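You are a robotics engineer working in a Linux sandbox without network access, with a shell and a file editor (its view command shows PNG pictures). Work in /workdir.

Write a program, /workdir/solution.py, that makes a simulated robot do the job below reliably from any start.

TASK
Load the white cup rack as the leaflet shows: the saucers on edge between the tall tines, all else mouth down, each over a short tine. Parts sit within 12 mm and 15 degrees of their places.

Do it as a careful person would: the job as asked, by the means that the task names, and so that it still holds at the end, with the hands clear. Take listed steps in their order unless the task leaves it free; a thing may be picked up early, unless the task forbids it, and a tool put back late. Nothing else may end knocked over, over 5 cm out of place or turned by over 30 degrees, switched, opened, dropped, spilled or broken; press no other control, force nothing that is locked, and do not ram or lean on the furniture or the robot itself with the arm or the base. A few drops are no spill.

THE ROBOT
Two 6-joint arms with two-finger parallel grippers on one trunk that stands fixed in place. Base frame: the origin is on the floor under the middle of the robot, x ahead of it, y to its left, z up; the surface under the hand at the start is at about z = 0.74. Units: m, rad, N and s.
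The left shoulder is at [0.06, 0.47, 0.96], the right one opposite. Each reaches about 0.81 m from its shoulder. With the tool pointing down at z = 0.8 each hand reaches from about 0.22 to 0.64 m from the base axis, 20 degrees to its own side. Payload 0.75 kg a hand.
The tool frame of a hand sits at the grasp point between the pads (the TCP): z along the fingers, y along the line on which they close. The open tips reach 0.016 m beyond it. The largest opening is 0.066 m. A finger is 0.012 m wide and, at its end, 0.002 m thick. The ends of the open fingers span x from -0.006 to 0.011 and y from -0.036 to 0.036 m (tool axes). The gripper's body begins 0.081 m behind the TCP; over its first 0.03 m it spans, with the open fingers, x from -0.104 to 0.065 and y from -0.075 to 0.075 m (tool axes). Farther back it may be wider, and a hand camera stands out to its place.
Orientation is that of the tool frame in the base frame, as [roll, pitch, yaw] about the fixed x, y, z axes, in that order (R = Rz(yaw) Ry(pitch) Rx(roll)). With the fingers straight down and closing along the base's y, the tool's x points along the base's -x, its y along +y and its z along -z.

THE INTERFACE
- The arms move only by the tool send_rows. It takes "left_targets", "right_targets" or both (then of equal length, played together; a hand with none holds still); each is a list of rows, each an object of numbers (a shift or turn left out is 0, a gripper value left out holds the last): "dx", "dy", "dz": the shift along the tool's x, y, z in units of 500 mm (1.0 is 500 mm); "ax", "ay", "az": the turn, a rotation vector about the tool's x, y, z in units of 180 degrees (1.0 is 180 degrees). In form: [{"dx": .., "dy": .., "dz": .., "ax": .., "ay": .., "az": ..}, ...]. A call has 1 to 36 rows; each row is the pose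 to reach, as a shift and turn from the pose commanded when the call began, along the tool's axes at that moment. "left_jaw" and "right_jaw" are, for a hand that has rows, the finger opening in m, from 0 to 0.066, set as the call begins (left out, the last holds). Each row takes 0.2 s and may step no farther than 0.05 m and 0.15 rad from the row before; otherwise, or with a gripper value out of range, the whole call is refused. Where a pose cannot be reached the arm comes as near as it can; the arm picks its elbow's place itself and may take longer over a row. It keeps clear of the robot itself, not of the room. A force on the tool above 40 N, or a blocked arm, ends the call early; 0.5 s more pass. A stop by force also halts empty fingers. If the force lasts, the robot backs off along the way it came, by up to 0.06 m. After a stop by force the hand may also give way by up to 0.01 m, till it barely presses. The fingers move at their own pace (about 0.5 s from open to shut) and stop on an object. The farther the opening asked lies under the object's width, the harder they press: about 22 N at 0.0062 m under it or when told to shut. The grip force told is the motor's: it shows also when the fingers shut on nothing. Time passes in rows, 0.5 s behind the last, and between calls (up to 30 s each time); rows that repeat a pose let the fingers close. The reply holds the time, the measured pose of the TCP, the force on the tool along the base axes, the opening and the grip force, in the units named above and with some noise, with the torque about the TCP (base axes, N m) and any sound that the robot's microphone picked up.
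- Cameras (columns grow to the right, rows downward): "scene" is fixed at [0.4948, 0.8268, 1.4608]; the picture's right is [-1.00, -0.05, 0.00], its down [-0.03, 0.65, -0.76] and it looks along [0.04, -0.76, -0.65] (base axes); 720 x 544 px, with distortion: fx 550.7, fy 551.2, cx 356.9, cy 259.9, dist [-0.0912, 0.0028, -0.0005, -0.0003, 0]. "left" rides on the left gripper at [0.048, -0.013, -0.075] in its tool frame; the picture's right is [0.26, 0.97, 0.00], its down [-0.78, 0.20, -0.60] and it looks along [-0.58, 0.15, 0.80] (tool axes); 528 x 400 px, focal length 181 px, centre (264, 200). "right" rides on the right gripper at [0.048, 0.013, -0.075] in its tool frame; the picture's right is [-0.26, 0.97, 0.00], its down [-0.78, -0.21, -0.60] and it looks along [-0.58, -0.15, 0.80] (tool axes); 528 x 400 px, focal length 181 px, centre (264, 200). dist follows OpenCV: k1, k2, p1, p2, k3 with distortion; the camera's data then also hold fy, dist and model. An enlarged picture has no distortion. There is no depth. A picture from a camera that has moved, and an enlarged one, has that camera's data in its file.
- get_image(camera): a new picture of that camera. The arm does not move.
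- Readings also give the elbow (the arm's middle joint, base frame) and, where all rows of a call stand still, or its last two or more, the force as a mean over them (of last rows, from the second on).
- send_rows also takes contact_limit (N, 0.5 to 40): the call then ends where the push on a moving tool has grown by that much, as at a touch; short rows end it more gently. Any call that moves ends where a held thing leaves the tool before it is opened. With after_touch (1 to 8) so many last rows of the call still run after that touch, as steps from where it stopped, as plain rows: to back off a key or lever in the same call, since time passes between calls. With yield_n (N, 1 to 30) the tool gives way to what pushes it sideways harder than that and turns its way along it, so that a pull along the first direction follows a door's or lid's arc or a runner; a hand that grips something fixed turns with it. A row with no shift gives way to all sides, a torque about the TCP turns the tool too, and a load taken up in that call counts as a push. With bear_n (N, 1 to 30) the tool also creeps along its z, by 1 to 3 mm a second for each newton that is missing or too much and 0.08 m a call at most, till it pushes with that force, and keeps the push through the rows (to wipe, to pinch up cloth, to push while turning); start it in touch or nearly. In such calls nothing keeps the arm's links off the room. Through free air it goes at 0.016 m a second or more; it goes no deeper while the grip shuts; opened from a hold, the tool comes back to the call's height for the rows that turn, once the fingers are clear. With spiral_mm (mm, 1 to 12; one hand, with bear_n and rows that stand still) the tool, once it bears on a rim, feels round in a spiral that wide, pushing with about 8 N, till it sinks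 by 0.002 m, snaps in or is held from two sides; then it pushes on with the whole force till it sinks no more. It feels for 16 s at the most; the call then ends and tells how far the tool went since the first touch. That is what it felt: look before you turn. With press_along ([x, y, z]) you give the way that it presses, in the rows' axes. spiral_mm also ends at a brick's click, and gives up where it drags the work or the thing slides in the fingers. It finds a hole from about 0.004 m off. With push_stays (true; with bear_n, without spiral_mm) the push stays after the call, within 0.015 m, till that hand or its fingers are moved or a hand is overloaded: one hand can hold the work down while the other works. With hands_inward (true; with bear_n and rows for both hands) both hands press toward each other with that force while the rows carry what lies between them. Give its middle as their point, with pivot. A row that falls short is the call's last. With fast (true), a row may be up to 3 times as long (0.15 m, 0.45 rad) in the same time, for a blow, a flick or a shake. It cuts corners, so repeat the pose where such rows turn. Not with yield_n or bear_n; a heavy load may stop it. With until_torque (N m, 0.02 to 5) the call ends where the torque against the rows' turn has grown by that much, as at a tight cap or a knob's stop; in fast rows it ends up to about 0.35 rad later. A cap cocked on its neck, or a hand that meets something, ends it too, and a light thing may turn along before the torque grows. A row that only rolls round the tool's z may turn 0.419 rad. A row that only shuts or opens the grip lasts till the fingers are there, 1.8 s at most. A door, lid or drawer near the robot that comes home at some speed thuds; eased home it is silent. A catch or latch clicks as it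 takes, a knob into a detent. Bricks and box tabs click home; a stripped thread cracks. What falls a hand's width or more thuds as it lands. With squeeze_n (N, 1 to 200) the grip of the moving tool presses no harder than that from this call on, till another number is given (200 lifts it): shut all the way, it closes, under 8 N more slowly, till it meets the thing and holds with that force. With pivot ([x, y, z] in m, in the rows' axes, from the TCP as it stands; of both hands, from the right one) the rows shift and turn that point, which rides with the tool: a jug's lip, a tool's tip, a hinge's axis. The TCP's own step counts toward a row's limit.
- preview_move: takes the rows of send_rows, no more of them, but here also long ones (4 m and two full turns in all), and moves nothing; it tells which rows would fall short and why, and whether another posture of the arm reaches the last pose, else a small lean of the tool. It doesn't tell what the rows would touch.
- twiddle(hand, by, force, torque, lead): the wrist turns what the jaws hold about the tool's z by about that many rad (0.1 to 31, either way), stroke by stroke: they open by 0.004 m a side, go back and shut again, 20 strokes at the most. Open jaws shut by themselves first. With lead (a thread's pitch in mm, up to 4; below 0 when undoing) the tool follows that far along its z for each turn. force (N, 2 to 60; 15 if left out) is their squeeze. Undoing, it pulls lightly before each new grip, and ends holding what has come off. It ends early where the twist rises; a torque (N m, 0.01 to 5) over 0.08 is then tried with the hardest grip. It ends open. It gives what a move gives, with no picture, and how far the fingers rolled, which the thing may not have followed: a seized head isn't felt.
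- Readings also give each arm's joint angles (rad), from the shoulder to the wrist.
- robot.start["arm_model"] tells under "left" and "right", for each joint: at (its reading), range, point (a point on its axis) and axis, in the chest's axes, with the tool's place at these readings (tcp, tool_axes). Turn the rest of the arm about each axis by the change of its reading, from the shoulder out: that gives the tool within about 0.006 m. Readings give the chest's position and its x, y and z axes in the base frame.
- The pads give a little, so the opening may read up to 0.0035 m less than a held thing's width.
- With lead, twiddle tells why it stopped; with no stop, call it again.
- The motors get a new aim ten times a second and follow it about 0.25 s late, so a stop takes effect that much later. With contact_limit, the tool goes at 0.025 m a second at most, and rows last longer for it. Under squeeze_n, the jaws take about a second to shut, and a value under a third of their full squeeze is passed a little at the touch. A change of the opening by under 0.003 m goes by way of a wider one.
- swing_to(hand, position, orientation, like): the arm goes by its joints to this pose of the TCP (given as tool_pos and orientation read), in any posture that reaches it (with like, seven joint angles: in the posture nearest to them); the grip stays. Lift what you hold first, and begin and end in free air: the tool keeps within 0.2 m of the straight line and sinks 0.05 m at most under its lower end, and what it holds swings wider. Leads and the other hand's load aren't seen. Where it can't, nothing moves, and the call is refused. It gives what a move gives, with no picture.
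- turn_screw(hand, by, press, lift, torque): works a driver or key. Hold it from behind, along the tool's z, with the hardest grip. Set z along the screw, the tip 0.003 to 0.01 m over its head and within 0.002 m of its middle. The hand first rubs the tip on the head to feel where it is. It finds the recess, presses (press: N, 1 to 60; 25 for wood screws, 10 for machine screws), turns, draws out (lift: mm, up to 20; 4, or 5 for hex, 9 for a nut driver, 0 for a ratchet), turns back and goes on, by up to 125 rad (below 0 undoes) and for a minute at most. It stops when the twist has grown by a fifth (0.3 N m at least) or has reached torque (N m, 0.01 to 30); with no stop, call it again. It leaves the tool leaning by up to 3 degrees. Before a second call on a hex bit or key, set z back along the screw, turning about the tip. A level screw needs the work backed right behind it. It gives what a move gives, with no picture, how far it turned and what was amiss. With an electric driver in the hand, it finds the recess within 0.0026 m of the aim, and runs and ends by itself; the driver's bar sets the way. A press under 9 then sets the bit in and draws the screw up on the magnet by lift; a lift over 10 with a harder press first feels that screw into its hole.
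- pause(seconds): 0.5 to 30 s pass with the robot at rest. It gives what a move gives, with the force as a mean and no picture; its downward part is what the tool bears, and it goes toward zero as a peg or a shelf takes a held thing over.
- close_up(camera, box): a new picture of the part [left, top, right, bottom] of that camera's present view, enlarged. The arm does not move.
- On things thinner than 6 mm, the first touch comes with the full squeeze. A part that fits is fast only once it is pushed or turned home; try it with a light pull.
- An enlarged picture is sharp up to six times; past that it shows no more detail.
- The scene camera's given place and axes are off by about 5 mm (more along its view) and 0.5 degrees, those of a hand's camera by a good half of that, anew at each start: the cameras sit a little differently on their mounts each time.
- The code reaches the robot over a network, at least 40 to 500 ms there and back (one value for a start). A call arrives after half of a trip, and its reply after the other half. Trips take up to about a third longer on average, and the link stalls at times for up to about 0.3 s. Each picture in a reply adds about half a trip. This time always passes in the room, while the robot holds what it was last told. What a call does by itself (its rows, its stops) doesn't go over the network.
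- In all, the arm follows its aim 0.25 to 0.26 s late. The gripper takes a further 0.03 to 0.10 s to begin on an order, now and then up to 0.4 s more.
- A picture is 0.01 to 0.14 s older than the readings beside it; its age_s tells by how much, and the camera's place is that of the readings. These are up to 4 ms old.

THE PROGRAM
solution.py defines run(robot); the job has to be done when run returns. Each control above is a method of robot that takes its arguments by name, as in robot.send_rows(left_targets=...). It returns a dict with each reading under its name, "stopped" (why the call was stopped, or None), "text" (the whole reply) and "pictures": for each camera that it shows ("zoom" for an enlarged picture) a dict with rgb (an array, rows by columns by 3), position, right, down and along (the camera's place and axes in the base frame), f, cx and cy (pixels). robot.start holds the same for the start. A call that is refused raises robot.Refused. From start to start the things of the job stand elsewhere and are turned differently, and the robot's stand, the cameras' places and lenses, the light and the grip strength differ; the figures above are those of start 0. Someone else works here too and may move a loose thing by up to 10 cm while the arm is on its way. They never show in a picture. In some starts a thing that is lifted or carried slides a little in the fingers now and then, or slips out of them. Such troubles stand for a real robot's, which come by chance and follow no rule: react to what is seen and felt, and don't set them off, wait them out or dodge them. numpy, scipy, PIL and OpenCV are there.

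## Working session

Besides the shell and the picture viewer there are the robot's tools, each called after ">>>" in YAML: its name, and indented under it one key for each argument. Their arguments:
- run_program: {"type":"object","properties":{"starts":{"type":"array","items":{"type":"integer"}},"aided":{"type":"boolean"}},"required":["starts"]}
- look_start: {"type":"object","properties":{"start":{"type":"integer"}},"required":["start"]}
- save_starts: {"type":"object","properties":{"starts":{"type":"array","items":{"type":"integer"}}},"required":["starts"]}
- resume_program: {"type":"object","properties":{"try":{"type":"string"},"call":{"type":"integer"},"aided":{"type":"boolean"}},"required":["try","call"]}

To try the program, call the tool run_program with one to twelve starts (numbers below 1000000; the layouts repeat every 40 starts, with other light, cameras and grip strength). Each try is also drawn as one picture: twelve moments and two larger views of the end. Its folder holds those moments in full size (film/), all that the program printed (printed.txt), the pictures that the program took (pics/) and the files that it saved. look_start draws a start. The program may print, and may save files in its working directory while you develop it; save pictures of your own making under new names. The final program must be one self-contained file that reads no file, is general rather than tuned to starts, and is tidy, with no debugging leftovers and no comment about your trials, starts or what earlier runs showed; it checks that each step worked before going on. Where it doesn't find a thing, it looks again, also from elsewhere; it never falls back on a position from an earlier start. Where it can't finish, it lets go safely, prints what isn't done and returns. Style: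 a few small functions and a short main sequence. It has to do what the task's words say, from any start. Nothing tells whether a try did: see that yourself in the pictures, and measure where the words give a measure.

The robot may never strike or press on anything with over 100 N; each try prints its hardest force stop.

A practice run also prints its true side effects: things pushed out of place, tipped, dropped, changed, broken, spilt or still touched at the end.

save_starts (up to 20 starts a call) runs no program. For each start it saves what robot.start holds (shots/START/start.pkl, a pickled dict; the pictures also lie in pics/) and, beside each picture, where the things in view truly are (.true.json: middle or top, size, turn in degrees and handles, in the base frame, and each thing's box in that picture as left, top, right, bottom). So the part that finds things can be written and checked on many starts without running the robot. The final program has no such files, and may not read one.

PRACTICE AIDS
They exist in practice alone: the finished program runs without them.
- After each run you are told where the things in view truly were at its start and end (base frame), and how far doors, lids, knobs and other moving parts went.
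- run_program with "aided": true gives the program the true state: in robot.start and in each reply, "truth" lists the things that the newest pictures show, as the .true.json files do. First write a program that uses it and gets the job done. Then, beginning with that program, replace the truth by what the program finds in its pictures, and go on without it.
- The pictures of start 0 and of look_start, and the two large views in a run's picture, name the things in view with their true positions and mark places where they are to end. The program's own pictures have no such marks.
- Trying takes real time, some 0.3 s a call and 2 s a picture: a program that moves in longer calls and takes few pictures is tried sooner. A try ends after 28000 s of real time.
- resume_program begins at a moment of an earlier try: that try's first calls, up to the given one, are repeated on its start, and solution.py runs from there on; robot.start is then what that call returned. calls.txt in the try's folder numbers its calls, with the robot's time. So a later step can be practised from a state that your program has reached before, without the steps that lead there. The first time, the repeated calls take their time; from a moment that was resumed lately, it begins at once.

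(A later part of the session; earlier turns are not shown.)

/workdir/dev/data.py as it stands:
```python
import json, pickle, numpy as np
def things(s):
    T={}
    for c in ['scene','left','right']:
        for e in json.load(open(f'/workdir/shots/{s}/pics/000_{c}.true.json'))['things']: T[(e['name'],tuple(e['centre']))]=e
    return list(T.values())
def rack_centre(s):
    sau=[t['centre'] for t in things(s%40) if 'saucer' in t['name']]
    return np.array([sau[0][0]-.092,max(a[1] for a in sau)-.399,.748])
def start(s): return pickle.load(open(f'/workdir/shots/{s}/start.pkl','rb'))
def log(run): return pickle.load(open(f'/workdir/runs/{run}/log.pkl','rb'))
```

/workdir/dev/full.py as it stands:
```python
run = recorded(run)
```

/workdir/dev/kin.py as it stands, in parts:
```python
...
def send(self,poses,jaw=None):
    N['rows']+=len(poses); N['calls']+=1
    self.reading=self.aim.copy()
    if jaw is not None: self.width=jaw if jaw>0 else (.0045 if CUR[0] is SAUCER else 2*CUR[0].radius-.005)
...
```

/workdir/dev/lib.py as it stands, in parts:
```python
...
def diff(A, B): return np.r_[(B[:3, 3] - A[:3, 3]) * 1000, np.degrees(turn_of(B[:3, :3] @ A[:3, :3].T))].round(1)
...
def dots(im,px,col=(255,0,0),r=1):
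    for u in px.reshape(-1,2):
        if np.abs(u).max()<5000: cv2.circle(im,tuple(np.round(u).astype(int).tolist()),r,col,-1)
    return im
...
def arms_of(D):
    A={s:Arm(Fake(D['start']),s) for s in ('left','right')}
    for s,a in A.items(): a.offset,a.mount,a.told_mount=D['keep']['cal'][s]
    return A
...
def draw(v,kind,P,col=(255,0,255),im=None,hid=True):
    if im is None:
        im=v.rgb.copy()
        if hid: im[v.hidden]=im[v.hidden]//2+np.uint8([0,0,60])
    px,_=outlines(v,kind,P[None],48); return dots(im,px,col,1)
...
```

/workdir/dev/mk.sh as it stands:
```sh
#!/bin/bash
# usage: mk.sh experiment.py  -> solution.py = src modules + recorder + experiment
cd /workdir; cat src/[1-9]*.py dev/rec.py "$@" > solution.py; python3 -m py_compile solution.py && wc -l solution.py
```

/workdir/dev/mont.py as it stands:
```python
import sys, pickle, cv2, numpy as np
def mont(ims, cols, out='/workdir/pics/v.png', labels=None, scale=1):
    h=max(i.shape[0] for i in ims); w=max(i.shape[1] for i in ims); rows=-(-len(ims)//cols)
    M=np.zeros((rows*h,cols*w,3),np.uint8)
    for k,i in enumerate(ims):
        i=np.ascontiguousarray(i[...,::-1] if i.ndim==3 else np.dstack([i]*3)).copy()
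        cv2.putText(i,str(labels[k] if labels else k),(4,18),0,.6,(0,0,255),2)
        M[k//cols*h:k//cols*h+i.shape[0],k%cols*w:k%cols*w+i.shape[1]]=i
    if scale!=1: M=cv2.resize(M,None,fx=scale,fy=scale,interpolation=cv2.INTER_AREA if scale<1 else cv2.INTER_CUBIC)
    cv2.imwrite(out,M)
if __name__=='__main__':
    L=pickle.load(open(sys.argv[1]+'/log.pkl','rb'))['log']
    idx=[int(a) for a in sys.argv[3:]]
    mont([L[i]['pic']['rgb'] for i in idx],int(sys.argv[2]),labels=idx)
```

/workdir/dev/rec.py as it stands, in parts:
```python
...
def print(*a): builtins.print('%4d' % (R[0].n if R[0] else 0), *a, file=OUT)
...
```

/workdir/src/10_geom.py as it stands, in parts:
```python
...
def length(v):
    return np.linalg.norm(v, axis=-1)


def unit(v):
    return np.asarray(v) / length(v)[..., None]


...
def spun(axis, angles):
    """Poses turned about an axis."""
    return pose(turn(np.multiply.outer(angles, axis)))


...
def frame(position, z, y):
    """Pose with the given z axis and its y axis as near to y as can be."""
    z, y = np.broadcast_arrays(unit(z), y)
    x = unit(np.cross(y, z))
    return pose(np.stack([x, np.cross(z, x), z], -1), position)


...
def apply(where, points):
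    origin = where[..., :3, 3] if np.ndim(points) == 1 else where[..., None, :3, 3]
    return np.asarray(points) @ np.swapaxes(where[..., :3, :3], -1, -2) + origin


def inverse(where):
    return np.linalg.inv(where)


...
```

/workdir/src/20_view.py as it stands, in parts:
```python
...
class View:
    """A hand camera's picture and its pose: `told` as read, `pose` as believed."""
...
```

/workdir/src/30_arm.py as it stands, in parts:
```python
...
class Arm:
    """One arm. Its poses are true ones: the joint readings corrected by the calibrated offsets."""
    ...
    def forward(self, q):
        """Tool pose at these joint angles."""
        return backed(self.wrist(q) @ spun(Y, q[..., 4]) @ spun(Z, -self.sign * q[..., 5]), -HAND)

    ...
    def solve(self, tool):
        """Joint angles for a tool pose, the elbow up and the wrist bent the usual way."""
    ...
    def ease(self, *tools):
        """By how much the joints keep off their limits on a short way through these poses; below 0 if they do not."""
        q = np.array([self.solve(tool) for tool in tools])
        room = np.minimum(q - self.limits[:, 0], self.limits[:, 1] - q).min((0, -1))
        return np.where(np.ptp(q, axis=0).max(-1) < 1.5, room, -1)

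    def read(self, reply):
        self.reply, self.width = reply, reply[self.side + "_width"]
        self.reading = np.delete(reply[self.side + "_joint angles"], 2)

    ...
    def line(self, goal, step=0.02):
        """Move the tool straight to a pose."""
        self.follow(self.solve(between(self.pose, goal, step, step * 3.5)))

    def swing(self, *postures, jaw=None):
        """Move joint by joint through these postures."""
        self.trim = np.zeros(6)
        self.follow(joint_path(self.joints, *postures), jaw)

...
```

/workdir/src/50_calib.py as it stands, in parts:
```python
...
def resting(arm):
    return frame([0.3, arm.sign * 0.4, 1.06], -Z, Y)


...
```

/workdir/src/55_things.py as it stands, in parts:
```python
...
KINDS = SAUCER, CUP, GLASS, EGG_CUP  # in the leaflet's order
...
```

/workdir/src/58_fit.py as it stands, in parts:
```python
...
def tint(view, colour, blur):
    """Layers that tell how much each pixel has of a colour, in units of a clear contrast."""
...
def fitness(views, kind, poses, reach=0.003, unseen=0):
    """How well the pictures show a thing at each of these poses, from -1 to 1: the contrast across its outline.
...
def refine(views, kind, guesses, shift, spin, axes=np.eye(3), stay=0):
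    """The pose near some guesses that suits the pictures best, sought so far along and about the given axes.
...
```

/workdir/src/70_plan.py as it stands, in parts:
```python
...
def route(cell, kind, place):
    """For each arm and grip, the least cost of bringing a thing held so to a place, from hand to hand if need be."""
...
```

View /workdir/runs/013_start11/film.png

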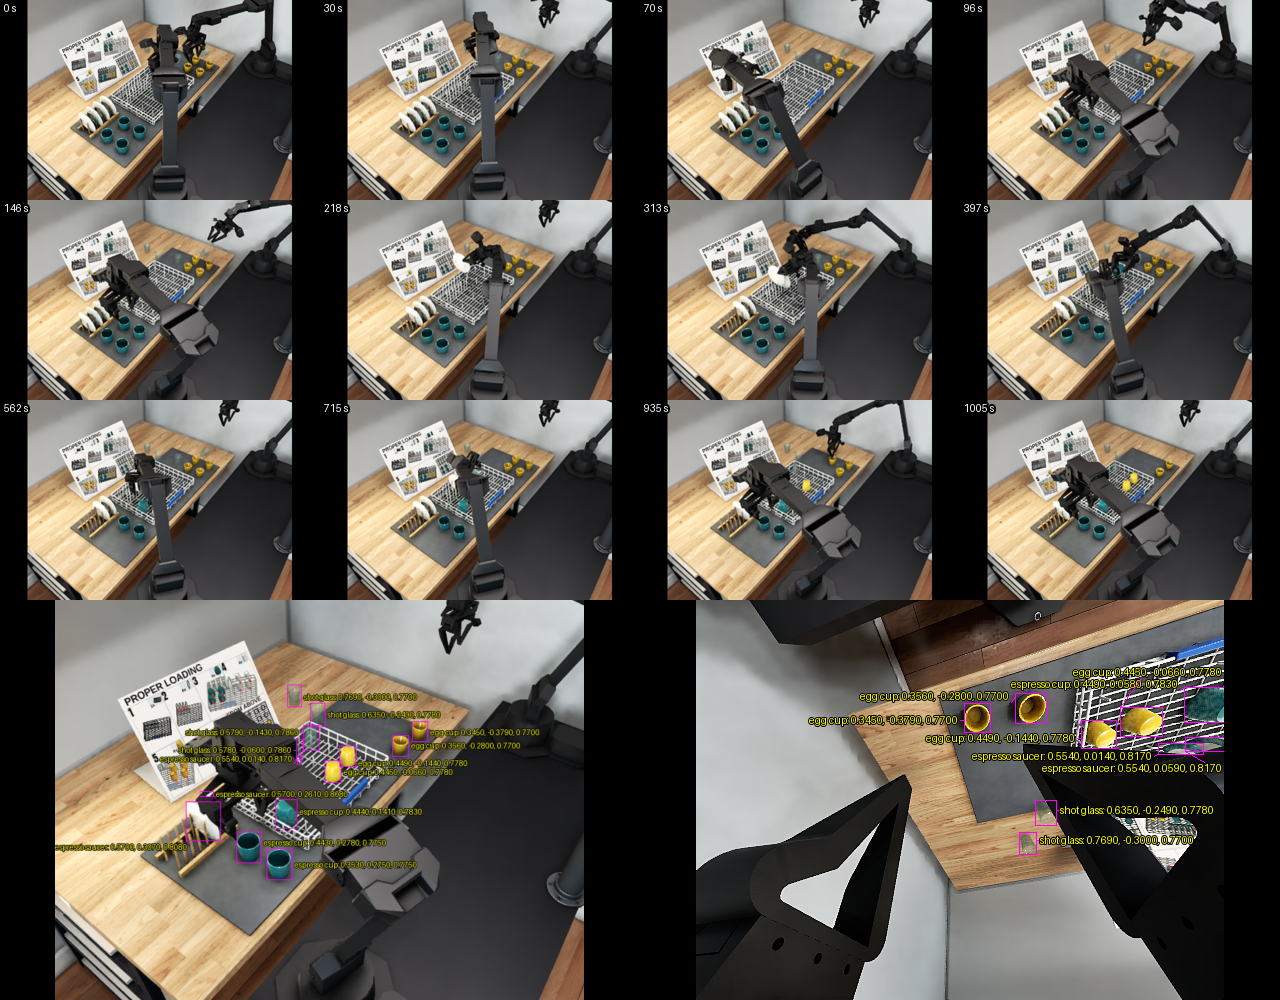

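```bash
cd /workdir/dev; cat >> lib.py <<'EOF'
def picture(run,n):
    f=glob.glob('/workdir/runs/%s/pics/%03d_*.png'%(run,n))[0]; return cv2.imread(f)[...,::-1].copy()
def fit_of(run,D,n,tag=None):
    e=[f for f in D['keep']['fits'] if f[0]==n and tag in (None,f[1])][-1]; views=[]
    for k,P,f,c,h in e[3]:
        v=View.__new__(View); v.rgb=picture(run,k); v.pose=v.told=P; v.focal=f; v.centre=c; v.layers={}; v.n=k
        v.hidden=np.unpackbits(h)[:v.rgb.shape[0]*v.rgb.shape[1]].reshape(v.rgb.shape[:2])>0; views.append(v)
    return views,KINDS[e[2]],e[4]
def trace(run,a,b,side,name):
    D=data.log(run); A=arms_of(D)[side]; fix=D['keep']['fix']; rk=inverse(D['keep']['rack'])
    for n in range(a,b+1):
        nm,k,o=D['log'][n-1]
        if side+'_joint angles' in o: A.read(o)
        T=A.pose; c=[t for t in o.get('truth') or [] if name in t['name']]
        s=''
        if c:
            t=min(c,key=lambda t:length(apply(fix,t['centre'])-T[:3,3])); p=apply(fix,t['centre']); s='thing %s in tool %s tilt %d yaw %d'%((1000*apply(rk,p)).round(1),(1000*apply(inverse(T),p)).round(1),t['tilt'],t['yaw'])
        print(n,nm[:4],'%.1f'%o.get('t',0),'tcp',(1000*apply(rk,T[:3,3])).round(1),'w%.1f'%(1000*A.width),o.get(side+'_force',''),s,{a:b for a,b in k.items() if 'jaw' in a} or '')
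EOF
cat > t33.py <<'EOF'
exec(open('/workdir/dev/lib.py').read())
trace('013_start11',84,99,'left','saucer'); print()
trace('013_start11',119,132,'left','saucer'); print()
trace('013_start11',453,465,'right','egg'); print()
trace('013_start1',172,186,'right','o cup')
ims=[]
for run,n in (('013_start1',183),('013_start1',192),('013_start11',202)):
    D=data.log(run); views,kind,(g,r)=fit_of(run,D,n)
    for v in views: ims.append(draw(v,kind,r,(255,0,255),draw(v,kind,g,(255,255,0))))
mont(ims,2,scale=.85)
EOF
export OMP_NUM_THREADS=1 OPENBLAS_NUM_THREADS=1; python3 t33.py
```

```text
84 clos 0.0 tcp [-138.1  121.8  279.1] w65.9  thing [ 75.  16. 161.] in tool [-216.2 -112.8  105.2] tilt 90 yaw 0 
85 send 226.0 tcp [ 45.3  12.7 203. ] w4.1 [-3.8, 9.5, 1.7] thing [ 74.  15. 167.] in tool [18.3 -8.6 41.5] tilt 91 yaw 2 
86 send 227.6 tcp [ 45.4  12.8 163.2] w4.1 [3.8, -4.3, 4.1] thing [ 74.  15. 128.] in tool [17.6 -8.7 41. ] tilt 91 yaw 2 
87 send 228.3 tcp [ 43.9  12.9 160.8] w4.1 [3.6, -5.4, 2.2] thing [ 73.  16. 126.] in tool [17.1 -7.8 41.4] tilt 91 yaw 2 
88 send 229.1 tcp [ 43.6  13.3 160.5] w4.1 [-3.0, 7.0, -0.5] thing [ 72.  16. 125.] in tool [17.9 -8.3 41. ] tilt 91 yaw 2 
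89 send 229.8 tcp [ 42.6  13.3 161.9] w4.1 [-8.2, 16.2, -2.0] thing [ 71.  16. 126.] in tool [18.2 -8.5 41.2] tilt 92 yaw 3 
90 send 231.0 tcp [ 46.2   7.  156.9] w4.2 [-14.0, 26.7, 2.8] thing [ 75.  10. 122.] in tool [17.7 -7.9 41. ] tilt 92 yaw 3 
91 send 231.7 tcp [ 46.7   7.  156.2] w4.2 [2.9, -2.6, 3.8] thing [ 76.  10. 121.] in tool [18.  -7.9 41.4] tilt 92 yaw 3 
92 send 232.5 tcp [ 46.5   6.9 147.4] w4.2 [-5.6, 13.7, 4.4] thing [ 75.  10. 112.] in tool [18.3 -7.9 40.9] tilt 92 yaw 4 
93 send 233.3 tcp [ 45.8   6.9 143.1] w4.2 [1.5, 0.9, 1.1] thing [ 74.  10. 107.] in tool [19.  -7.8 41.1] tilt 92 yaw 4 
94 send 234.7 tcp [ 43.2   6.  107.5] w4.2 [-3.6, 8.3, 4.4] thing [72. 10. 72.] in tool [18.2 -6.7 41.6] tilt 92 yaw 4 
95 send 236.2 tcp [ 41.    2.7 106.6] w15.9 [3.6, -8.6, 2.5] thing [74. 12. 69.] in tool [18.6 -1.8 47.3] tilt 91 yaw 1 {'left_jaw': 0.0162}
96 send 238.2 tcp [ 38.7   6.2 180.1] w15.9 [0.8, -0.2, -7.4] thing [74. 14. 69.] in tool [ 80.9 -17.5  82.4] tilt 88 yaw -2 
97 send 240.0 tcp [ 39.    6.  183.1] w65.8 [11.3, -22.8, -4.0] thing [74. 14. 69.] in tool [ 84.  -17.3  83.4] tilt 88 yaw -2 {'left_jaw': 0.066}
98 clos 0.0 tcp [ 39.    6.  183.1] w65.8  thing [74. 14. 69.] in tool [ 84.  -17.3  83.4] tilt 88 yaw -2 
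99 clos 0.0 tcp [ 39.    6.  183.1] w65.8  thing [74. 14. 69.] in tool [ 84.  -17.3  83.4] tilt 88 yaw -2 

119 clos 0.0 tcp [-138.1  121.8  279.1] w65.9  thing [ 75.  60. 165.] in tool [-216.1  -68.7  104.1] tilt 89 yaw -2 
120 send 280.5 tcp [ 50.1  62.1 196.2] w3.9 [15.5, -22.7, -2.3] thing [ 75.  62. 156.] in tool [ 11.9 -10.1  44.6] tilt 90 yaw -2 
121 send 281.3 tcp [ 47.1  59.9 198. ] w3.9 [1.3, 0.6, -8.4] thing [ 72.  61. 158.] in tool [11.9 -8.8 44.8] tilt 90 yaw -2 
122 send 282.1 tcp [ 46.8  59.  204.8] w3.9 [0.7, 2.0, -7.6] thing [ 72.  59. 164.] in tool [12.6 -9.8 45.2] tilt 90 yaw -3 
123 send 283.5 tcp [ 49.1  56.2 180.5] w3.9 [2.4, -3.2, 4.3] thing [ 75.  57. 141.] in tool [11.9 -8.7 44.9] tilt 89 yaw -3 
124 send 284.2 tcp [ 48.7  55.4 179.8] w3.9 [-2.2, 0.7, 7.6] thing [ 74.  56. 141.] in tool [12.1 -8.7 43.8] tilt 90 yaw -2 
125 send 285.0 tcp [ 47.7  54.5 179.1] w4.3 [-4.5, -1.0, 10.9] thing [ 74.  56. 140.] in tool [11.7 -7.9 45. ] tilt 90 yaw -2 
126 send 285.8 tcp [ 47.9  54.9 178.8] w4.3 [0.2, -10.5, 15.5] thing [ 74.  56. 140.] in tool [11.5 -8.  44.6] tilt 90 yaw -2 
127 send 287.1 tcp [ 49.4  49.9 178.9] w4.4 [-22.4, 20.4, 20.2] thing [ 75.  53. 141.] in tool [11.9 -5.5 43.9] tilt 93 yaw 3 
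128 send 288.1 tcp [ 51.   49.  181.1] w4.3 [-2.4, 2.7, 3.1] thing [ 76.  51. 142.] in tool [13.3 -6.9 43.9] tilt 92 yaw 3 
129 send 289.5 tcp [ 50.1  48.3 179.8] w4.1 [-0.4, 1.3, 0.6] thing [ 75.  48. 141.] in tool [12.9 -8.8 43.4] tilt 89 yaw -3 {'left_jaw': 0.0}
130 send 290.8 tcp [ 50.1  48.3 179.8] w4.1 [0.1, 0.1, 0.3] thing [ 75.  48. 140.] in tool [13.6 -9.  44. ] tilt 89 yaw -3 {'right_jaw': 0.066}
131 send 296.6 tcp [ 50.2  48.1 179.8] w4.1 [-1.6, 1.2, 0.4] thing [ 75.  48. 140.] in tool [13.7 -8.7 44. ] tilt 88 yaw -4 {'right_jaw': 0.066}
132 send 298.2 tcp [ 48.8  47.  253.3] w4.1 [1.2, -3.0, -6.9] thing [ 74.  46. 214.] in tool [12.8 -8.8 44.1] tilt 87 yaw -6 

453 clos 0.0 tcp [-148.4 -132.5  227.9] w66.1  thing [-35. -66.  30.] in tool [-112.3   79.4  193.7] tilt 180 yaw -33 
454 send 888.0 tcp [ -35.1 -278.2  132.8] w66.0 [16.4, 6.9, -1.4] thing [ -42. -280.   22.] in tool [  9.1   2.2 110.6] tilt 0 yaw -90 {'right_jaw': 0.066}
455 send 888.7 tcp [ -36.2 -277.5  130.9] w66.0 [10.2, 6.2, -0.1] thing [ -42. -280.   22.] in tool [  8.7   0.7 108.7] tilt 0 yaw -90 
456 send 889.6 tcp [ -37.8 -279.1  127.8] w66.0 [6.1, 3.9, 1.8] thing [ -42. -280.   22.] in tool [  6.3   1.7 105.6] tilt 0 yaw -90 
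457 send 890.3 tcp [ -39.3 -280.   126.9] w66.0 [-11.7, -4.6, 0.6] thing [ -42. -280.   22.] in tool [  3.4   1.4 104.8] tilt 0 yaw -90 
458 clos 0.0 tcp [ -39.3 -280.   126.9] w66.0  thing [ -42. -280.   22.] in tool [  3.4   1.4 104.8] tilt 0 yaw -90 
459 send 891.9 tcp [ -39.1 -279.9   83.2] w66.0 [4.9, 1.4, 6.5] thing [ -30. -341.   22.] in tool [ 21.6 -57.7  61.4] tilt 0 yaw -96 
460 send 892.6 tcp [ -38.7 -279.7   83.2] w66.0 [-0.2, -0.4, 3.1] thing [ -26. -360.   22.] in tool [ 27.8 -76.2  61.4] tilt 0 yaw -97 
461 send 893.4 tcp [ -40.9 -280.4   81.5] w66.0 [9.4, 2.7, 1.0] thing [ -26. -360.   22.] in tool [ 25.2 -76.8  59.7] tilt 0 yaw -97 
462 send 894.1 tcp [ -41.7 -280.1   81. ] w66.0 [2.6, 0.2, -3.1] thing [ -26. -360.   22.] in tool [ 24.6 -77.2  59.5] tilt 0 yaw -97 
463 send 895.7 tcp [ -38.1 -278.2   48.3] w66.0 [4.0, 2.6, 6.5] thing [ -26. -360.   22.] in tool [ 30.8 -76.8  26.2] tilt 0 yaw -97 
464 send 896.5 tcp [ -39.5 -279.    42.8] w66.0 [5.0, 2.6, 5.8] thing [ -26. -360.   22.] in tool [ 29.  -76.9  20.8] tilt 0 yaw -97 
465 send 898.6 tcp [ -40.8 -279.6   40.2] w0.0 [0.9, 0.0, 4.0] thing [ -26. -360.   22.] in tool [ 27.  -77.1  18.4] tilt 0 yaw -97 {'right_jaw': 0.0}

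172 send 370.3 tcp [-17.6  37.2 155.5] w66.1 [7.0, 5.8, -2.2] thing [-19.  43. 162.] in tool [ 7.8 -1.2  3.8] tilt 91 yaw 1 
173 send 372.3 tcp [-18.5  37.8 155.3] w53.1 [5.9, 4.8, -0.6] thing [-19.  43. 162.] in tool [ 7.9 -0.3  3.2] tilt 91 yaw 1 {'right_jaw': 0.0}
174 send 374.7 tcp [-18.5  37.4 154.4] w53.1 [5.5, 2.8, -0.7] thing [-18.  43. 161.] in tool [7.9 0.7 3.5] tilt 91 yaw 1 {'left_jaw': 0.066}
175 send 376.5 tcp [-18.   37.5 154.7] w52.9 [4.1, 3.0, 0.0] thing [-19.  44. 160.] in tool [ 6.8 -0.7  4.8] tilt 86 yaw -8 
176 send 381.4 tcp [-18.4  37.2 154. ] w52.9 [2.2, 2.4, 0.0] thing [-19.  43. 160.] in tool [ 7.3 -0.4  4. ] tilt 86 yaw -8 {'left_jaw': 0.066}
177 send 387.8 tcp [-28.9  56.3 125.3] w51.3 [3.1, 4.2, 5.5] thing [-35.  57. 123.] in tool [6.2 2.2 0.7] tilt 172 yaw 173 
178 send 388.6 tcp [-29.1  56.  118.6] w51.3 [1.4, 3.6, 5.4] thing [-35.  56. 116.] in tool [6.3 1.5 0.9] tilt 172 yaw 173 
179 send 389.4 tcp [-28.5  54.1 109.6] w51.3 [-16.2, -27.7, -2.1] thing [-34.  54. 108.] in tool [5.6 1.3 0.2] tilt 171 yaw 173 
180 send 390.2 tcp [-28.2  54.8 111.5] w51.3 [-16.3, -27.2, -2.6] thing [-33.  55. 110.] in tool [4.8 1.3 0.3] tilt 171 yaw 173 
181 send 394.3 tcp [-27.6  54.5 111.8] w51.3 [-13.2, -20.4, -1.8] thing [-33.  55. 110.] in tool [5.4 1.8 0.4] tilt 171 yaw 173 {'left_jaw': 0.066}
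182 clos 0.0 tcp [-27.6  54.5 111.8] w51.3  thing [-33.  55. 110.] in tool [5.4 1.8 0.4] tilt 171 yaw 173 
183 clos 0.0 tcp [-27.6  54.5 111.8] w51.3  thing [-33.  55. 110.] in tool [5.4 1.8 0.4] tilt 171 yaw 173 
184 send 396.2 tcp [-27.5  54.8 111.8] w51.3 [-11.5, -17.1, -1.0] thing [-33.  55. 110.] in tool [5.6 1.6 0.4] tilt 171 yaw 173 {'left_jaw': 0.066}
185 send 397.6 tcp [-27.5  54.8 111.8] w51.3 [-9.6, -16.8, -0.3] thing [-33.  55. 110.] in tool [5.6 1.6 0.4] tilt 171 yaw 173 {'right_jaw': 0.0}
186 send 401.6 tcp [-27.4  55.  111.3] w51.3 [-7.8, -12.7, -0.1] thing [-33.  55. 109.] in tool [5.8 1.4 0.8] tilt 171 yaw 173 {'left_jaw': 0.066}Traceback (most recent call last):
  File "/workdir/dev/t33.py", line 8, in <module>
    D=data.log(run); views,kind,(g,r)=fit_of(run,D,n)
                                      ~~~~~~^^^^^^^^^
  File "<string>", line 48, in fit_of
  File "<string>", line 44, in picture
IndexError: list index out of range
```

View /workdir/pics/v.png

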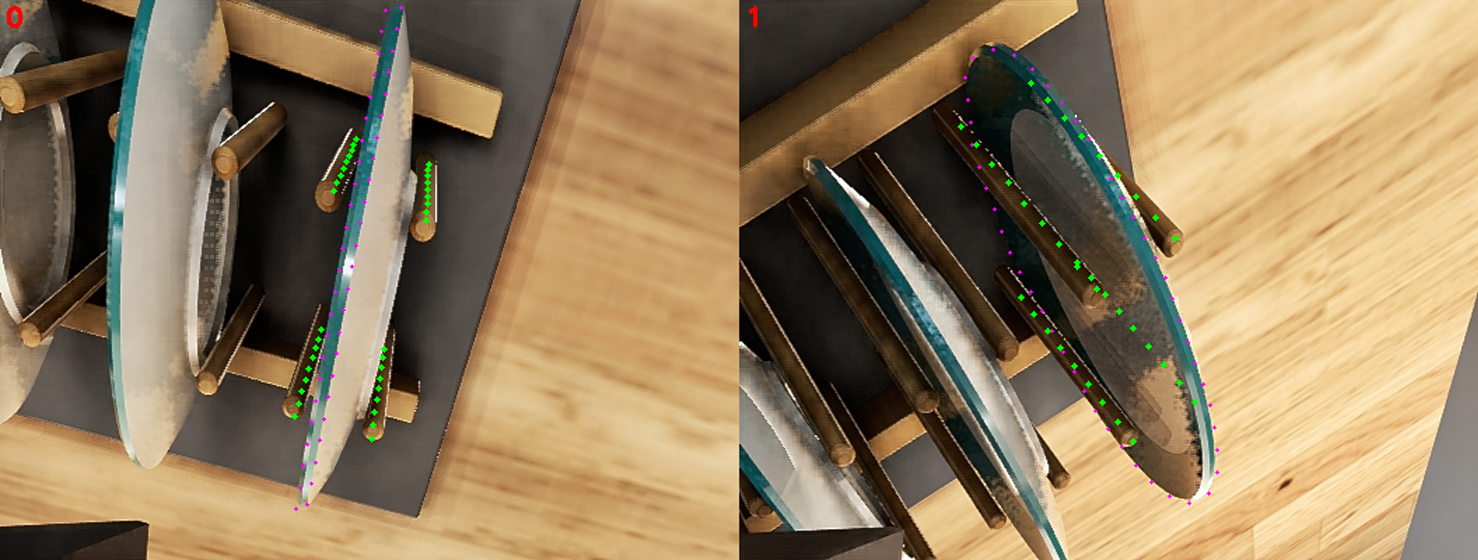

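```bash
cd /workdir; ls runs/013_start1/pics | grep png | tr '\n' ' '; echo; ls runs/013_start11/pics | grep -c png; cat runs/013_start11/printed.txt | head; du -sh runs/013_start11
```

```text
000_left.png 000_right.png 000_scene.png 005_left.png 011_left.png 014_left.png 017_left.png 019_left.png 022_left.png 024_left.png 027_left.png 029_left.png 032_left.png 034_left.png 037_left.png 040_left.png 046_right.png 049_right.png 052_right.png 054_right.png 057_right.png 060_right.png 063_right.png 065_right.png 068_right.png 070_right.png 073_right.png 075_right.png 080_zoom.png 082_zoom.png 084_zoom.png 087_zoom.png 092_zoom.png 103_zoom.png 104_zoom.png 122_zoom.png 123_zoom.png 127_zoom.png 129_zoom.png 134_zoom.png 149_zoom.png 150_zoom.png 163_zoom.png 164_zoom.png 169_zoom.png 172_zoom.png 174_zoom.png 176_zoom.png 182_zoom.png 196_zoom.png 197_zoom.png 215_zoom.png 216_zoom.png 225_zoom.png 226_zoom.png 
117
46M	runs/013_start11
```

```bash
cd /workdir/dev; python3 - <<'EOF'
s=open('lib.py').read()
s=s.replace('''    f=glob.glob('/workdir/runs/%s/pics/%03d_*.png'%(run,n))[0]; return cv2.imread(f)[...,::-1].copy()''',
'''    calls=[int(l.split()[0]) for l in open('/workdir/runs/%s/calls.txt'%run) if 'get_image' in l or 'close_up' in l]
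    F=sorted((f for f in glob.glob('/workdir/runs/%s/pics/*.png'%run) if '/000_' not in f),key=lambda f:int(f.split('/')[-1].split('_')[0]))
    return cv2.imread(F[calls.index(n)-len(calls)])[...,::-1].copy()''')
open('lib.py','w').write(s)
EOF
sed -i '/^trace/d' t33.py; export OMP_NUM_THREADS=1 OPENBLAS_NUM_THREADS=1; python3 t33.py
```

```text
(no output)
```

View /workdir/pics/v.png

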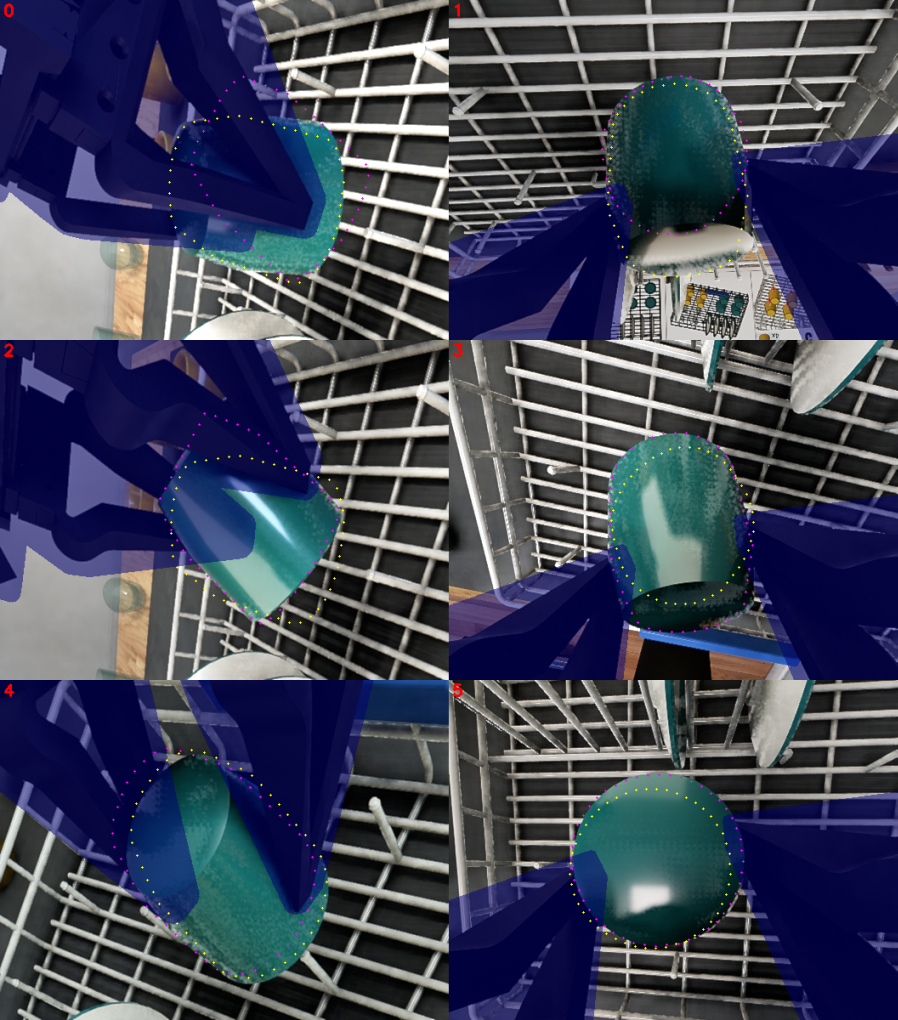

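```bash
cd /workdir
cat > dev/e9.py <<'EOF'
@recorded
def run(robot):
    arms = [Arm(robot, "left"), Arm(robot, "right")]
    for a in arms: a.swing(a.solve(resting(a)))
    out = KEEP['id'] = []
    for a in arms:
        for p, tilt in (((0.38, 0.35, 0.93), 0), ((0.55, 0.1, 0.95), 0.4), ((0.6, -0.02, 0.95), 0.9))[:3 if a.sign > 0 else 2]:
            p = np.array(p) * [1, a.sign, 1]; d = unit((p - a.shoulder) * [1, 1, 0])
            T = frame(p, d * np.sin(tilt) - Z * np.cos(tilt), np.cross(Z, d)) @ spun(Z, 0.3)
            T = frame(p, unit(T[:3, 2] + 0.2 * np.cross(Z, d)), T[:3, 1])
            print(a.solve(T), a.ease(T))
            a.swing(a.solve(T)); base = a.aim.copy()
            w = np.r_[np.arange(1, 7), np.arange(5, -13, -1), np.arange(-11, 1), 0, 0] 
            for k in w:
                before = a.forward(a.aim); a.aim = base + k * np.array([0.002, 0.006, 0.004, 0.004, 0.003, 0.003])
                a.send([before, a.forward(a.aim)]); out.append((a.side, tilt, k, a.aim.copy(), a.reading.copy(), a.reply['t'], a.reply[a.side + '_force']))
        a.swing(a.solve(resting(a)))
EOF
dev/mk.sh dev/e9.py
```

```text
1245 solution.py
```

>>> run_program:
  starts: [1,11]
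  aided: true

```text
start 1: the program ran to its end; ended at 183 s after 199 calls; force stops 0; side effects: none; picture: runs/014_start1/film.png
truly, at the start (base frame, m): espresso saucer middle [0.52, 0.399, 0.808], turned -90.0 degrees; espresso saucer middle [0.52, 0.353, 0.808], turned -90.0 degrees; espresso saucer middle [0.52, 0.307, 0.808], turned -90.0 degrees; espresso saucer middle [0.52, 0.261, 0.808], turned -90.0 degrees; espresso cup middle [0.405, 0.38, 0.775], turned -90.0 degrees; espresso cup middle [0.405, 0.285, 0.775], turned -90.0 degrees; espresso cup middle [0.313, 0.38, 0.775], turned -90.0 degrees; espresso cup middle [0.313, 0.285, 0.775], turned -90.0 degrees; shot glass middle [0.604, -0.433, 0.778], turned -67.0 degrees; shot glass middle [0.498, -0.509, 0.76], turned 13.0 degrees; shot glass middle [0.567, -0.246, 0.778], turned 74.0 degrees; shot glass middle [0.701, -0.287, 0.77], turned -108.0 degrees; egg cup middle [0.388, -0.28, 0.77], turned -90.0 degrees; egg cup middle [0.388, -0.372, 0.77], turned -90.0 degrees; egg cup middle [0.307, -0.263, 0.77], turned -86.0 degrees; egg cup middle [0.316, -0.366, 0.77], turned -5.0 degrees
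truly, at the end (base frame, m): espresso saucer middle [0.52, 0.399, 0.808], turned -90.0 degrees; espresso saucer middle [0.52, 0.307, 0.808], turned -90.0 degrees; espresso saucer middle [0.52, 0.261, 0.808], turned -90.0 degrees; espresso cup middle [0.405, 0.38, 0.775], turned -90.0 degrees; espresso cup middle [0.405, 0.285, 0.775], turned -90.0 degrees; espresso cup middle [0.313, 0.38, 0.775], turned -90.0 degrees; espresso cup middle [0.313, 0.285, 0.775], turned -90.0 degrees; shot glass middle [0.604, -0.433, 0.778], turned -67.0 degrees; shot glass middle [0.498, -0.509, 0.76], turned 13.0 degrees; shot glass middle [0.567, -0.246, 0.778], turned 74.0 degrees; shot glass middle [0.701, -0.287, 0.77], turned -108.0 degrees; egg cup middle [0.388, -0.28, 0.77], turned -90.0 degrees; egg cup middle [0.388, -0.372, 0.77], turned -90.0 degrees; egg cup middle [0.307, -0.263, 0.77], turned -86.0 degrees; egg cup middle [0.316, -0.366, 0.77], turned -5.0 degrees

start 11: the program ran to its end; ended at 177 s after 199 calls; force stops 0; side effects: none; picture: runs/014_start11/film.png
truly, at the start (base frame, m): espresso saucer middle [0.57, 0.399, 0.808], turned -90.0 degrees; espresso saucer middle [0.57, 0.353, 0.808], turned -90.0 degrees; espresso saucer middle [0.57, 0.307, 0.808], turned -90.0 degrees; espresso saucer middle [0.57, 0.261, 0.808], turned -90.0 degrees; espresso cup middle [0.455, 0.38, 0.775], turned -90.0 degrees; espresso cup middle [0.443, 0.278, 0.775], turned 126.0 degrees; espresso cup middle [0.363, 0.38, 0.775], turned -90.0 degrees; espresso cup middle [0.353, 0.275, 0.775], turned -135.0 degrees; shot glass middle [0.635, -0.249, 0.778], turned -81.0 degrees; shot glass middle [0.446, -0.501, 0.76], turned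 -9.0 degrees; shot glass middle [0.769, -0.3, 0.77], turned 43.0 degrees; shot glass middle [0.527, -0.305, 0.778], turned 9.0 degrees; egg cup middle [0.438, -0.28, 0.77], turned -90.0 degrees; egg cup middle [0.438, -0.372, 0.77], turned -90.0 degrees; egg cup middle [0.356, -0.28, 0.77], turned -90.0 degrees; egg cup middle [0.345, -0.379, 0.77], turned 158.0 degrees
truly, at the end (base frame, m): espresso saucer middle [0.57, 0.399, 0.808], turned -90.0 degrees; espresso saucer middle [0.57, 0.353, 0.808], turned -90.0 degrees; espresso saucer middle [0.57, 0.307, 0.808], turned -90.0 degrees; espresso saucer middle [0.57, 0.261, 0.808], turned -90.0 degrees; espresso cup middle [0.455, 0.38, 0.775], turned -90.0 degrees; espresso cup middle [0.443, 0.278, 0.775], turned 126.0 degrees; espresso cup middle [0.363, 0.38, 0.775], turned -90.0 degrees; espresso cup middle [0.353, 0.275, 0.775], turned -135.0 degrees; shot glass middle [0.635, -0.249, 0.778], turned -81.0 degrees; shot glass middle [0.446, -0.501, 0.76], turned -9.0 degrees; shot glass middle [0.769, -0.3, 0.77], turned 43.0 degrees; shot glass middle [0.527, -0.305, 0.778], turned 9.0 degrees; egg cup middle [0.438, -0.28, 0.77], turned -90.0 degrees; egg cup middle [0.438, -0.372, 0.77], turned -90.0 degrees; egg cup middle [0.356, -0.28, 0.77], turned -90.0 degrees; egg cup middle [0.345, -0.379, 0.77], turned 158.0 degrees
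```

```bash
cd /workdir/dev; cat > t34.py <<'EOF'
exec(open('/workdir/dev/lib.py').read())
rows=[]
for run in ('014_start1','014_start11'):
    I=data.log(run)['keep']['id']
    for b in range(0,len(I),38):
        S=I[b:b+38]; A=np.array([s[3] for s in S]); Q=np.array([s[4] for s in S]); ims=[]
        for j in range(6):
            im=np.full((140,240,3),255,np.uint8); sc=60/[.015,.045,.03,.03,.02,.02][j]
            cv2.line(im,(0,70),(240,70),(200,200,200))
            for v in (.01,.02,.03,.04,-.01,-.02,-.03,-.04): cv2.line(im,(0,int(70-v*sc)),(240,int(70-v*sc)),(235,235,235))
            pts=np.c_[np.arange(38)*6+5,70-(Q[:,j]-A[:,j])*sc].astype(np.int32); cv2.polylines(im,[pts],False,(255,0,0),1); dots(im,pts.astype(float),(255,0,0),2)
            for k in (5,23,35): cv2.line(im,(k*6+5,0),(k*6+5,140),(0,200,0))
            cv2.rectangle(im,(0,0),(239,139),(0,0,0)); ims.append(im)
        rows+=ims
mont(rows,6,labels=['']*len(rows),scale=.95)
I=data.log('014_start11')['keep']['id']
for s in I[38:76]: print(s[2],'%.1f'%s[5],((s[4]-s[3])*1000).round(),(1000*(s[4]-I[38][4])).round(),s[6])
EOF
export OMP_NUM_THREADS=1 OPENBLAS_NUM_THREADS=1; python3 t34.py
```

```text
1 42.2 [ -4. -14.   5.   2.   1.  -1.] [0. 0. 0. 0. 0. 0.] [-9.5, 8.5, -0.4]
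2 42.9 [ -4. -10.   1.   7.   5.   0.] [ 2. 10.  0.  9.  7.  4.] [-14.1, 13.5, -3.5]
3 43.7 [-3. -9. -3.  3.  2.  0.] [ 5. 17.  0.  9.  7.  7.] [-4.1, 5.2, 3.0]
4 44.6 [-1. -6. -5. -1.  2.  1.] [ 9. 26.  2.  9. 10. 11.] [1.5, 0.2, 4.9]
5 45.4 [-2. -7. -9.  2.  5. -2.] [10. 31.  2. 16. 16. 11.] [-3.3, 3.5, 2.3]
6 46.2 [-4. -8. -6.  5.  3. -4.] [10. 36.  9. 23. 17. 12.] [-4.6, 5.1, 1.2]
5 46.9 [-2. -2. -2.  7.  8. -1.] [10. 36.  9. 21. 19. 12.] [-9.1, 9.5, -2.0]
4 47.7 [-0.  4.  2.  4.  6.  2.] [10. 36.  9. 14. 14. 12.] [-4.8, 5.2, -1.4]
3 48.4 [ 2. 10.  6.  3.  5.  5.] [10. 36.  9.  9. 10. 12.] [-4.6, 3.4, -1.8]
2 49.2 [ 3. 15.  1.  7.  8. -6.] [ 9. 35.  0.  9. 10. -2.] [-10.2, 8.3, -6.5]
1 50.0 [ 1. 21. -3.  9.  8. -3.] [ 5. 35. -8.  7.  7. -2.] [-9.9, 7.1, -5.9]
0 50.7 [ 1. 25. -8. 10. 11. -3.] [  3.  33. -17.   4.   7.  -5.] [-7.3, 6.1, -6.5]
-1 51.6 [-0. 31. -9. 12. 14. -5.] [  0.  33. -22.   2.   7. -10.] [-1.0, 2.0, -4.4]
-2 52.3 [-0. 35. -5.  4.  5. -1.] [ -2.  31. -22. -10.  -5.  -9.] [21.6, -18.5, 2.2]
-3 53.1 [-0. 38. -5.  6. 11. -3.] [ -4.  28. -26. -12.  -2. -14.] [-2.3, 0.9, -8.1]
-4 53.9 [ 1. 38. -4. 10. 11. -2.] [ -5.  22. -29. -12.  -5. -16.] [-2.6, 0.4, -7.4]
-5 54.6 [ 1. 39. -4.  9. 12. -2.] [ -7.  17. -33. -17.  -7. -19.] [3.5, -4.3, -5.6]
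-6 55.5 [ -1.  43. -10.   7.  13.  -1.] [-11.  15. -43. -23.  -9. -21.] [8.3, -8.5, -3.3]
-7 56.2 [ 1. 39. -8.  4.  8.  0.] [-11.   5. -45. -30. -17. -23.] [12.7, -11.8, 1.3]
-8 57.1 [  2.  41. -15.   8.  16.  -2.] [-12.   1. -56. -30. -12. -28.] [16.8, -13.9, 1.9]
-9 57.9 [ -0.  39. -11.   7.  10.  -1.] [-16.  -7. -56. -35. -21. -30.] [20.0, -17.9, 3.4]
-10 58.7 [-0. 38.  0.  4.  4.  2.] [-18. -14. -49. -42. -30. -30.] [13.2, -11.8, -0.3]
-11 59.6 [ 2. 31.  4.  3. -0.  2.] [-18. -27. -49. -47. -37. -33.] [11.3, -10.2, -0.3]
-12 60.4 [-1. 36. -7.  9.  7. -6.] [-23. -28. -64. -45. -33. -44.] [-3.8, 2.1, -8.0]
-11 61.2 [ -5.  30. -10.   7.   2.  -9.] [-25. -28. -63. -43. -35. -44.] [15.4, -12.6, 1.4]
-10 61.9 [ -7.  24. -14.   4.   4.  -5.] [-25. -28. -63. -42. -30. -37.] [13.4, -10.9, 3.7]
-9 62.7 [-7. 18. -9.  4.  1. -6.] [-23. -28. -54. -38. -30. -35.] [13.8, -10.9, 4.5]
-8 63.5 [-4. 12. -4.  5. -0. -4.] [-18. -28. -45. -33. -28. -30.] [1.5, -0.1, -2.0]
-7 64.2 [-2.  7. -8.  3.  1. -5.] [-14. -27. -45. -31. -24. -28.] [9.8, -6.7, 4.1]
-6 65.0 [-4. -0. -7.  9.  8. -8.] [-14. -28. -40. -21. -14. -28.] [-9.2, 8.4, -3.6]
-5 65.7 [-4. -5. -9.  5.  5. -7.] [-12. -27. -38. -21. -14. -24.] [3.6, -1.9, 4.2]
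-4 66.5 [-5. -7. -8.  8.  7. -9.] [-11. -23. -33. -14.  -9. -23.] [-5.7, 6.3, 0.6]
-3 67.2 [ -5. -11.   6.   4.  -3.  -5.] [ -9. -21. -15. -14. -16. -16.] [-4.2, 3.1, 1.8]
-2 68.0 [ -3. -10.   2.   0.  -0.  -6.] [ -5. -14. -15. -14. -10. -14.] [-10.1, 9.7, -1.6]
-1 68.7 [-5. -6. -4.  7.  2. -9.] [ -5.  -4. -17.  -3.  -5. -14.] [-7.8, 6.2, 0.6]
0 69.5 [-2. -1. -8.  3. 11. -3.] [  0.   7. -17.  -3.   7.  -5.] [-14.3, 13.1, -3.0]
0 70.2 [-2. -1. -8.  4.  7. -3.] [  0.   7. -17.  -2.   3.  -5.] [0.1, 0.4, 2.9]
0 71.0 [-2. -1. -8.  4.  7. -3.] [  0.   7. -17.  -2.   3.  -5.] [-0.4, 0.2, 2.6]
```

View /workdir/pics/v.png

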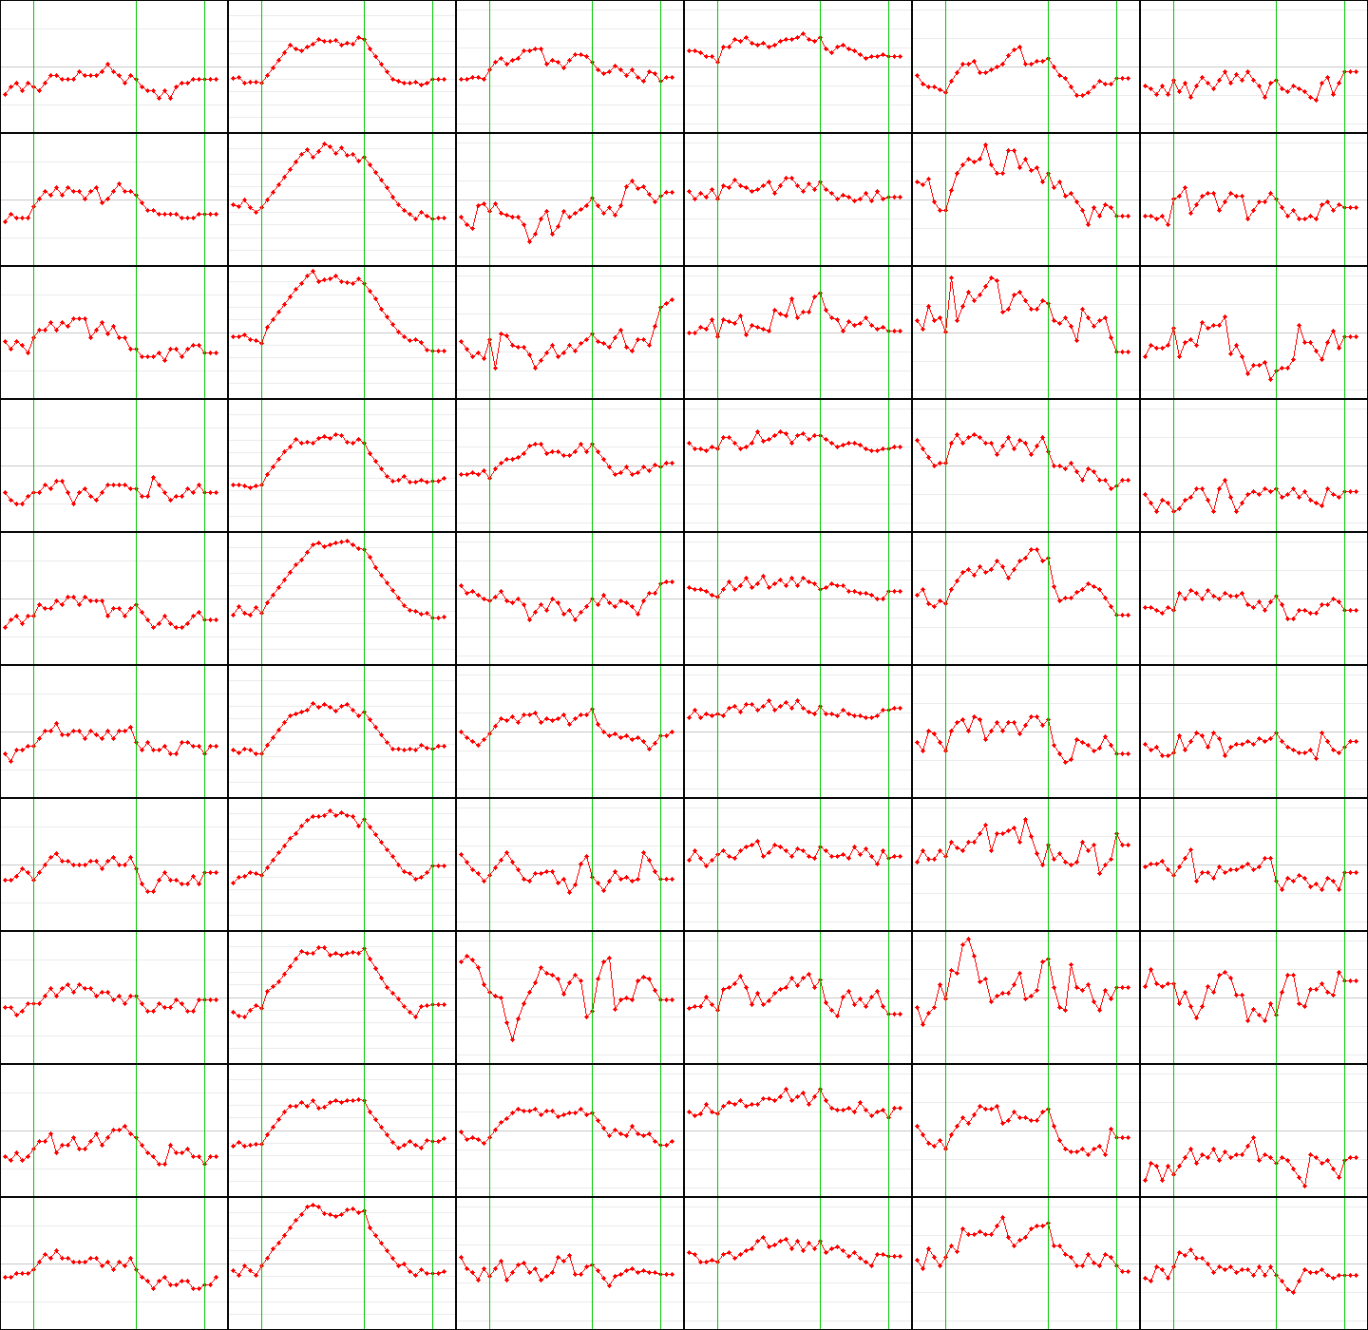

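```bash
cd /workdir/dev; cat > t35.py <<'EOF'
exec(open('/workdir/dev/lib.py').read())
ims=[]
for run,n in (('013_start1',183),('013_start11',202),('013_start1',165),('013_start11',254)):
    D=data.log(run); views,kind,(g,r)=fit_of(run,D,n)
    loc=refine(views,kind,g,.004,.1)
    for nm,P in (('guess',g),('found',r),('local',loc)):
        print(run,n,nm,diff(g,P),[[round(float(fitness([v],kind,P,re)[0]),2) for v in views] for re in (.007,.003,.0015)],fitness(views,kind,P,.0015))
    for v in views:
        t=tint(v,kind.colour,.8)[...,0]; im=np.dstack([np.nan_to_num(t*100+20,nan=255).clip(0,255).astype(np.uint8)]*3)
        ims+= [draw(v,kind,loc,(255,0,255),v.rgb.copy()),draw(v,kind,loc,(255,0,255),im)]
mont(ims,4,scale=.7)
EOF
export OMP_NUM_THREADS=1 OPENBLAS_NUM_THREADS=1; python3 t35.py
```

```text
013_start1 183 guess [0. 0. 0. 0. 0. 0.] [[0.61, 0.44], [0.62, 0.46], [0.51, 0.26]] [0.3686]
013_start1 183 found [ -9.3   0.1  -8.6   6.5 -22.4   3.6] [[0.58, 0.76], [0.38, 0.67], [0.26, 0.53]] [0.4172]
013_start1 183 local [ 0.3 -0.1 -0.9 -0.1  9.6 -2.8] [[0.58, 0.45], [0.7, 0.52], [0.7, 0.53]] [0.6099]
013_start11 202 guess [0. 0. 0. 0. 0. 0.] [[0.6, 0.7], [0.58, 0.59], [0.34, 0.41]] [0.3822]
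013_start11 202 found [ 2.3 -2.4  4.6  0.5  3.3  2.3] [[0.57, 0.74], [0.3, 0.74], [0.25, 0.73]] [0.5474]
013_start11 202 local [ 2.5 -2.6  4.6  5.2  0.9 -4.5] [[0.55, 0.74], [0.3, 0.73], [0.27, 0.73]] [0.5567]
013_start1 165 guess [0. 0. 0. 0. 0. 0.] [[0.6, 0.49], [0.59, 0.36], [0.47, 0.11]] [0.2866]
013_start1 165 found [ 3.9 -3.8 -0.5  0.1  0.5  4.3] [[0.56, 0.44], [0.62, 0.52], [0.62, 0.47]] [0.5397]
013_start1 165 local [ 3.6 -3.1 -1.5  6.2 -2.5  4.2] [[0.59, 0.53], [0.62, 0.52], [0.64, 0.51]] [0.5661]
013_start11 254 guess [0. 0. 0. 0. 0. 0.] [[0.66, 0.61], [0.57, 0.45], [0.45, 0.3]] [0.3695]
013_start11 254 found [ 2.3 -2.2 -2.6 -1.4 -0.3  0.4] [[0.69, 0.59], [0.61, 0.51], [0.5, 0.47]] [0.4846]
013_start11 254 local [ 2.1 -1.1 -2.3 -1.3 -6.2 -0.5] [[0.68, 0.6], [0.62, 0.56], [0.5, 0.51]] [0.5084]
```

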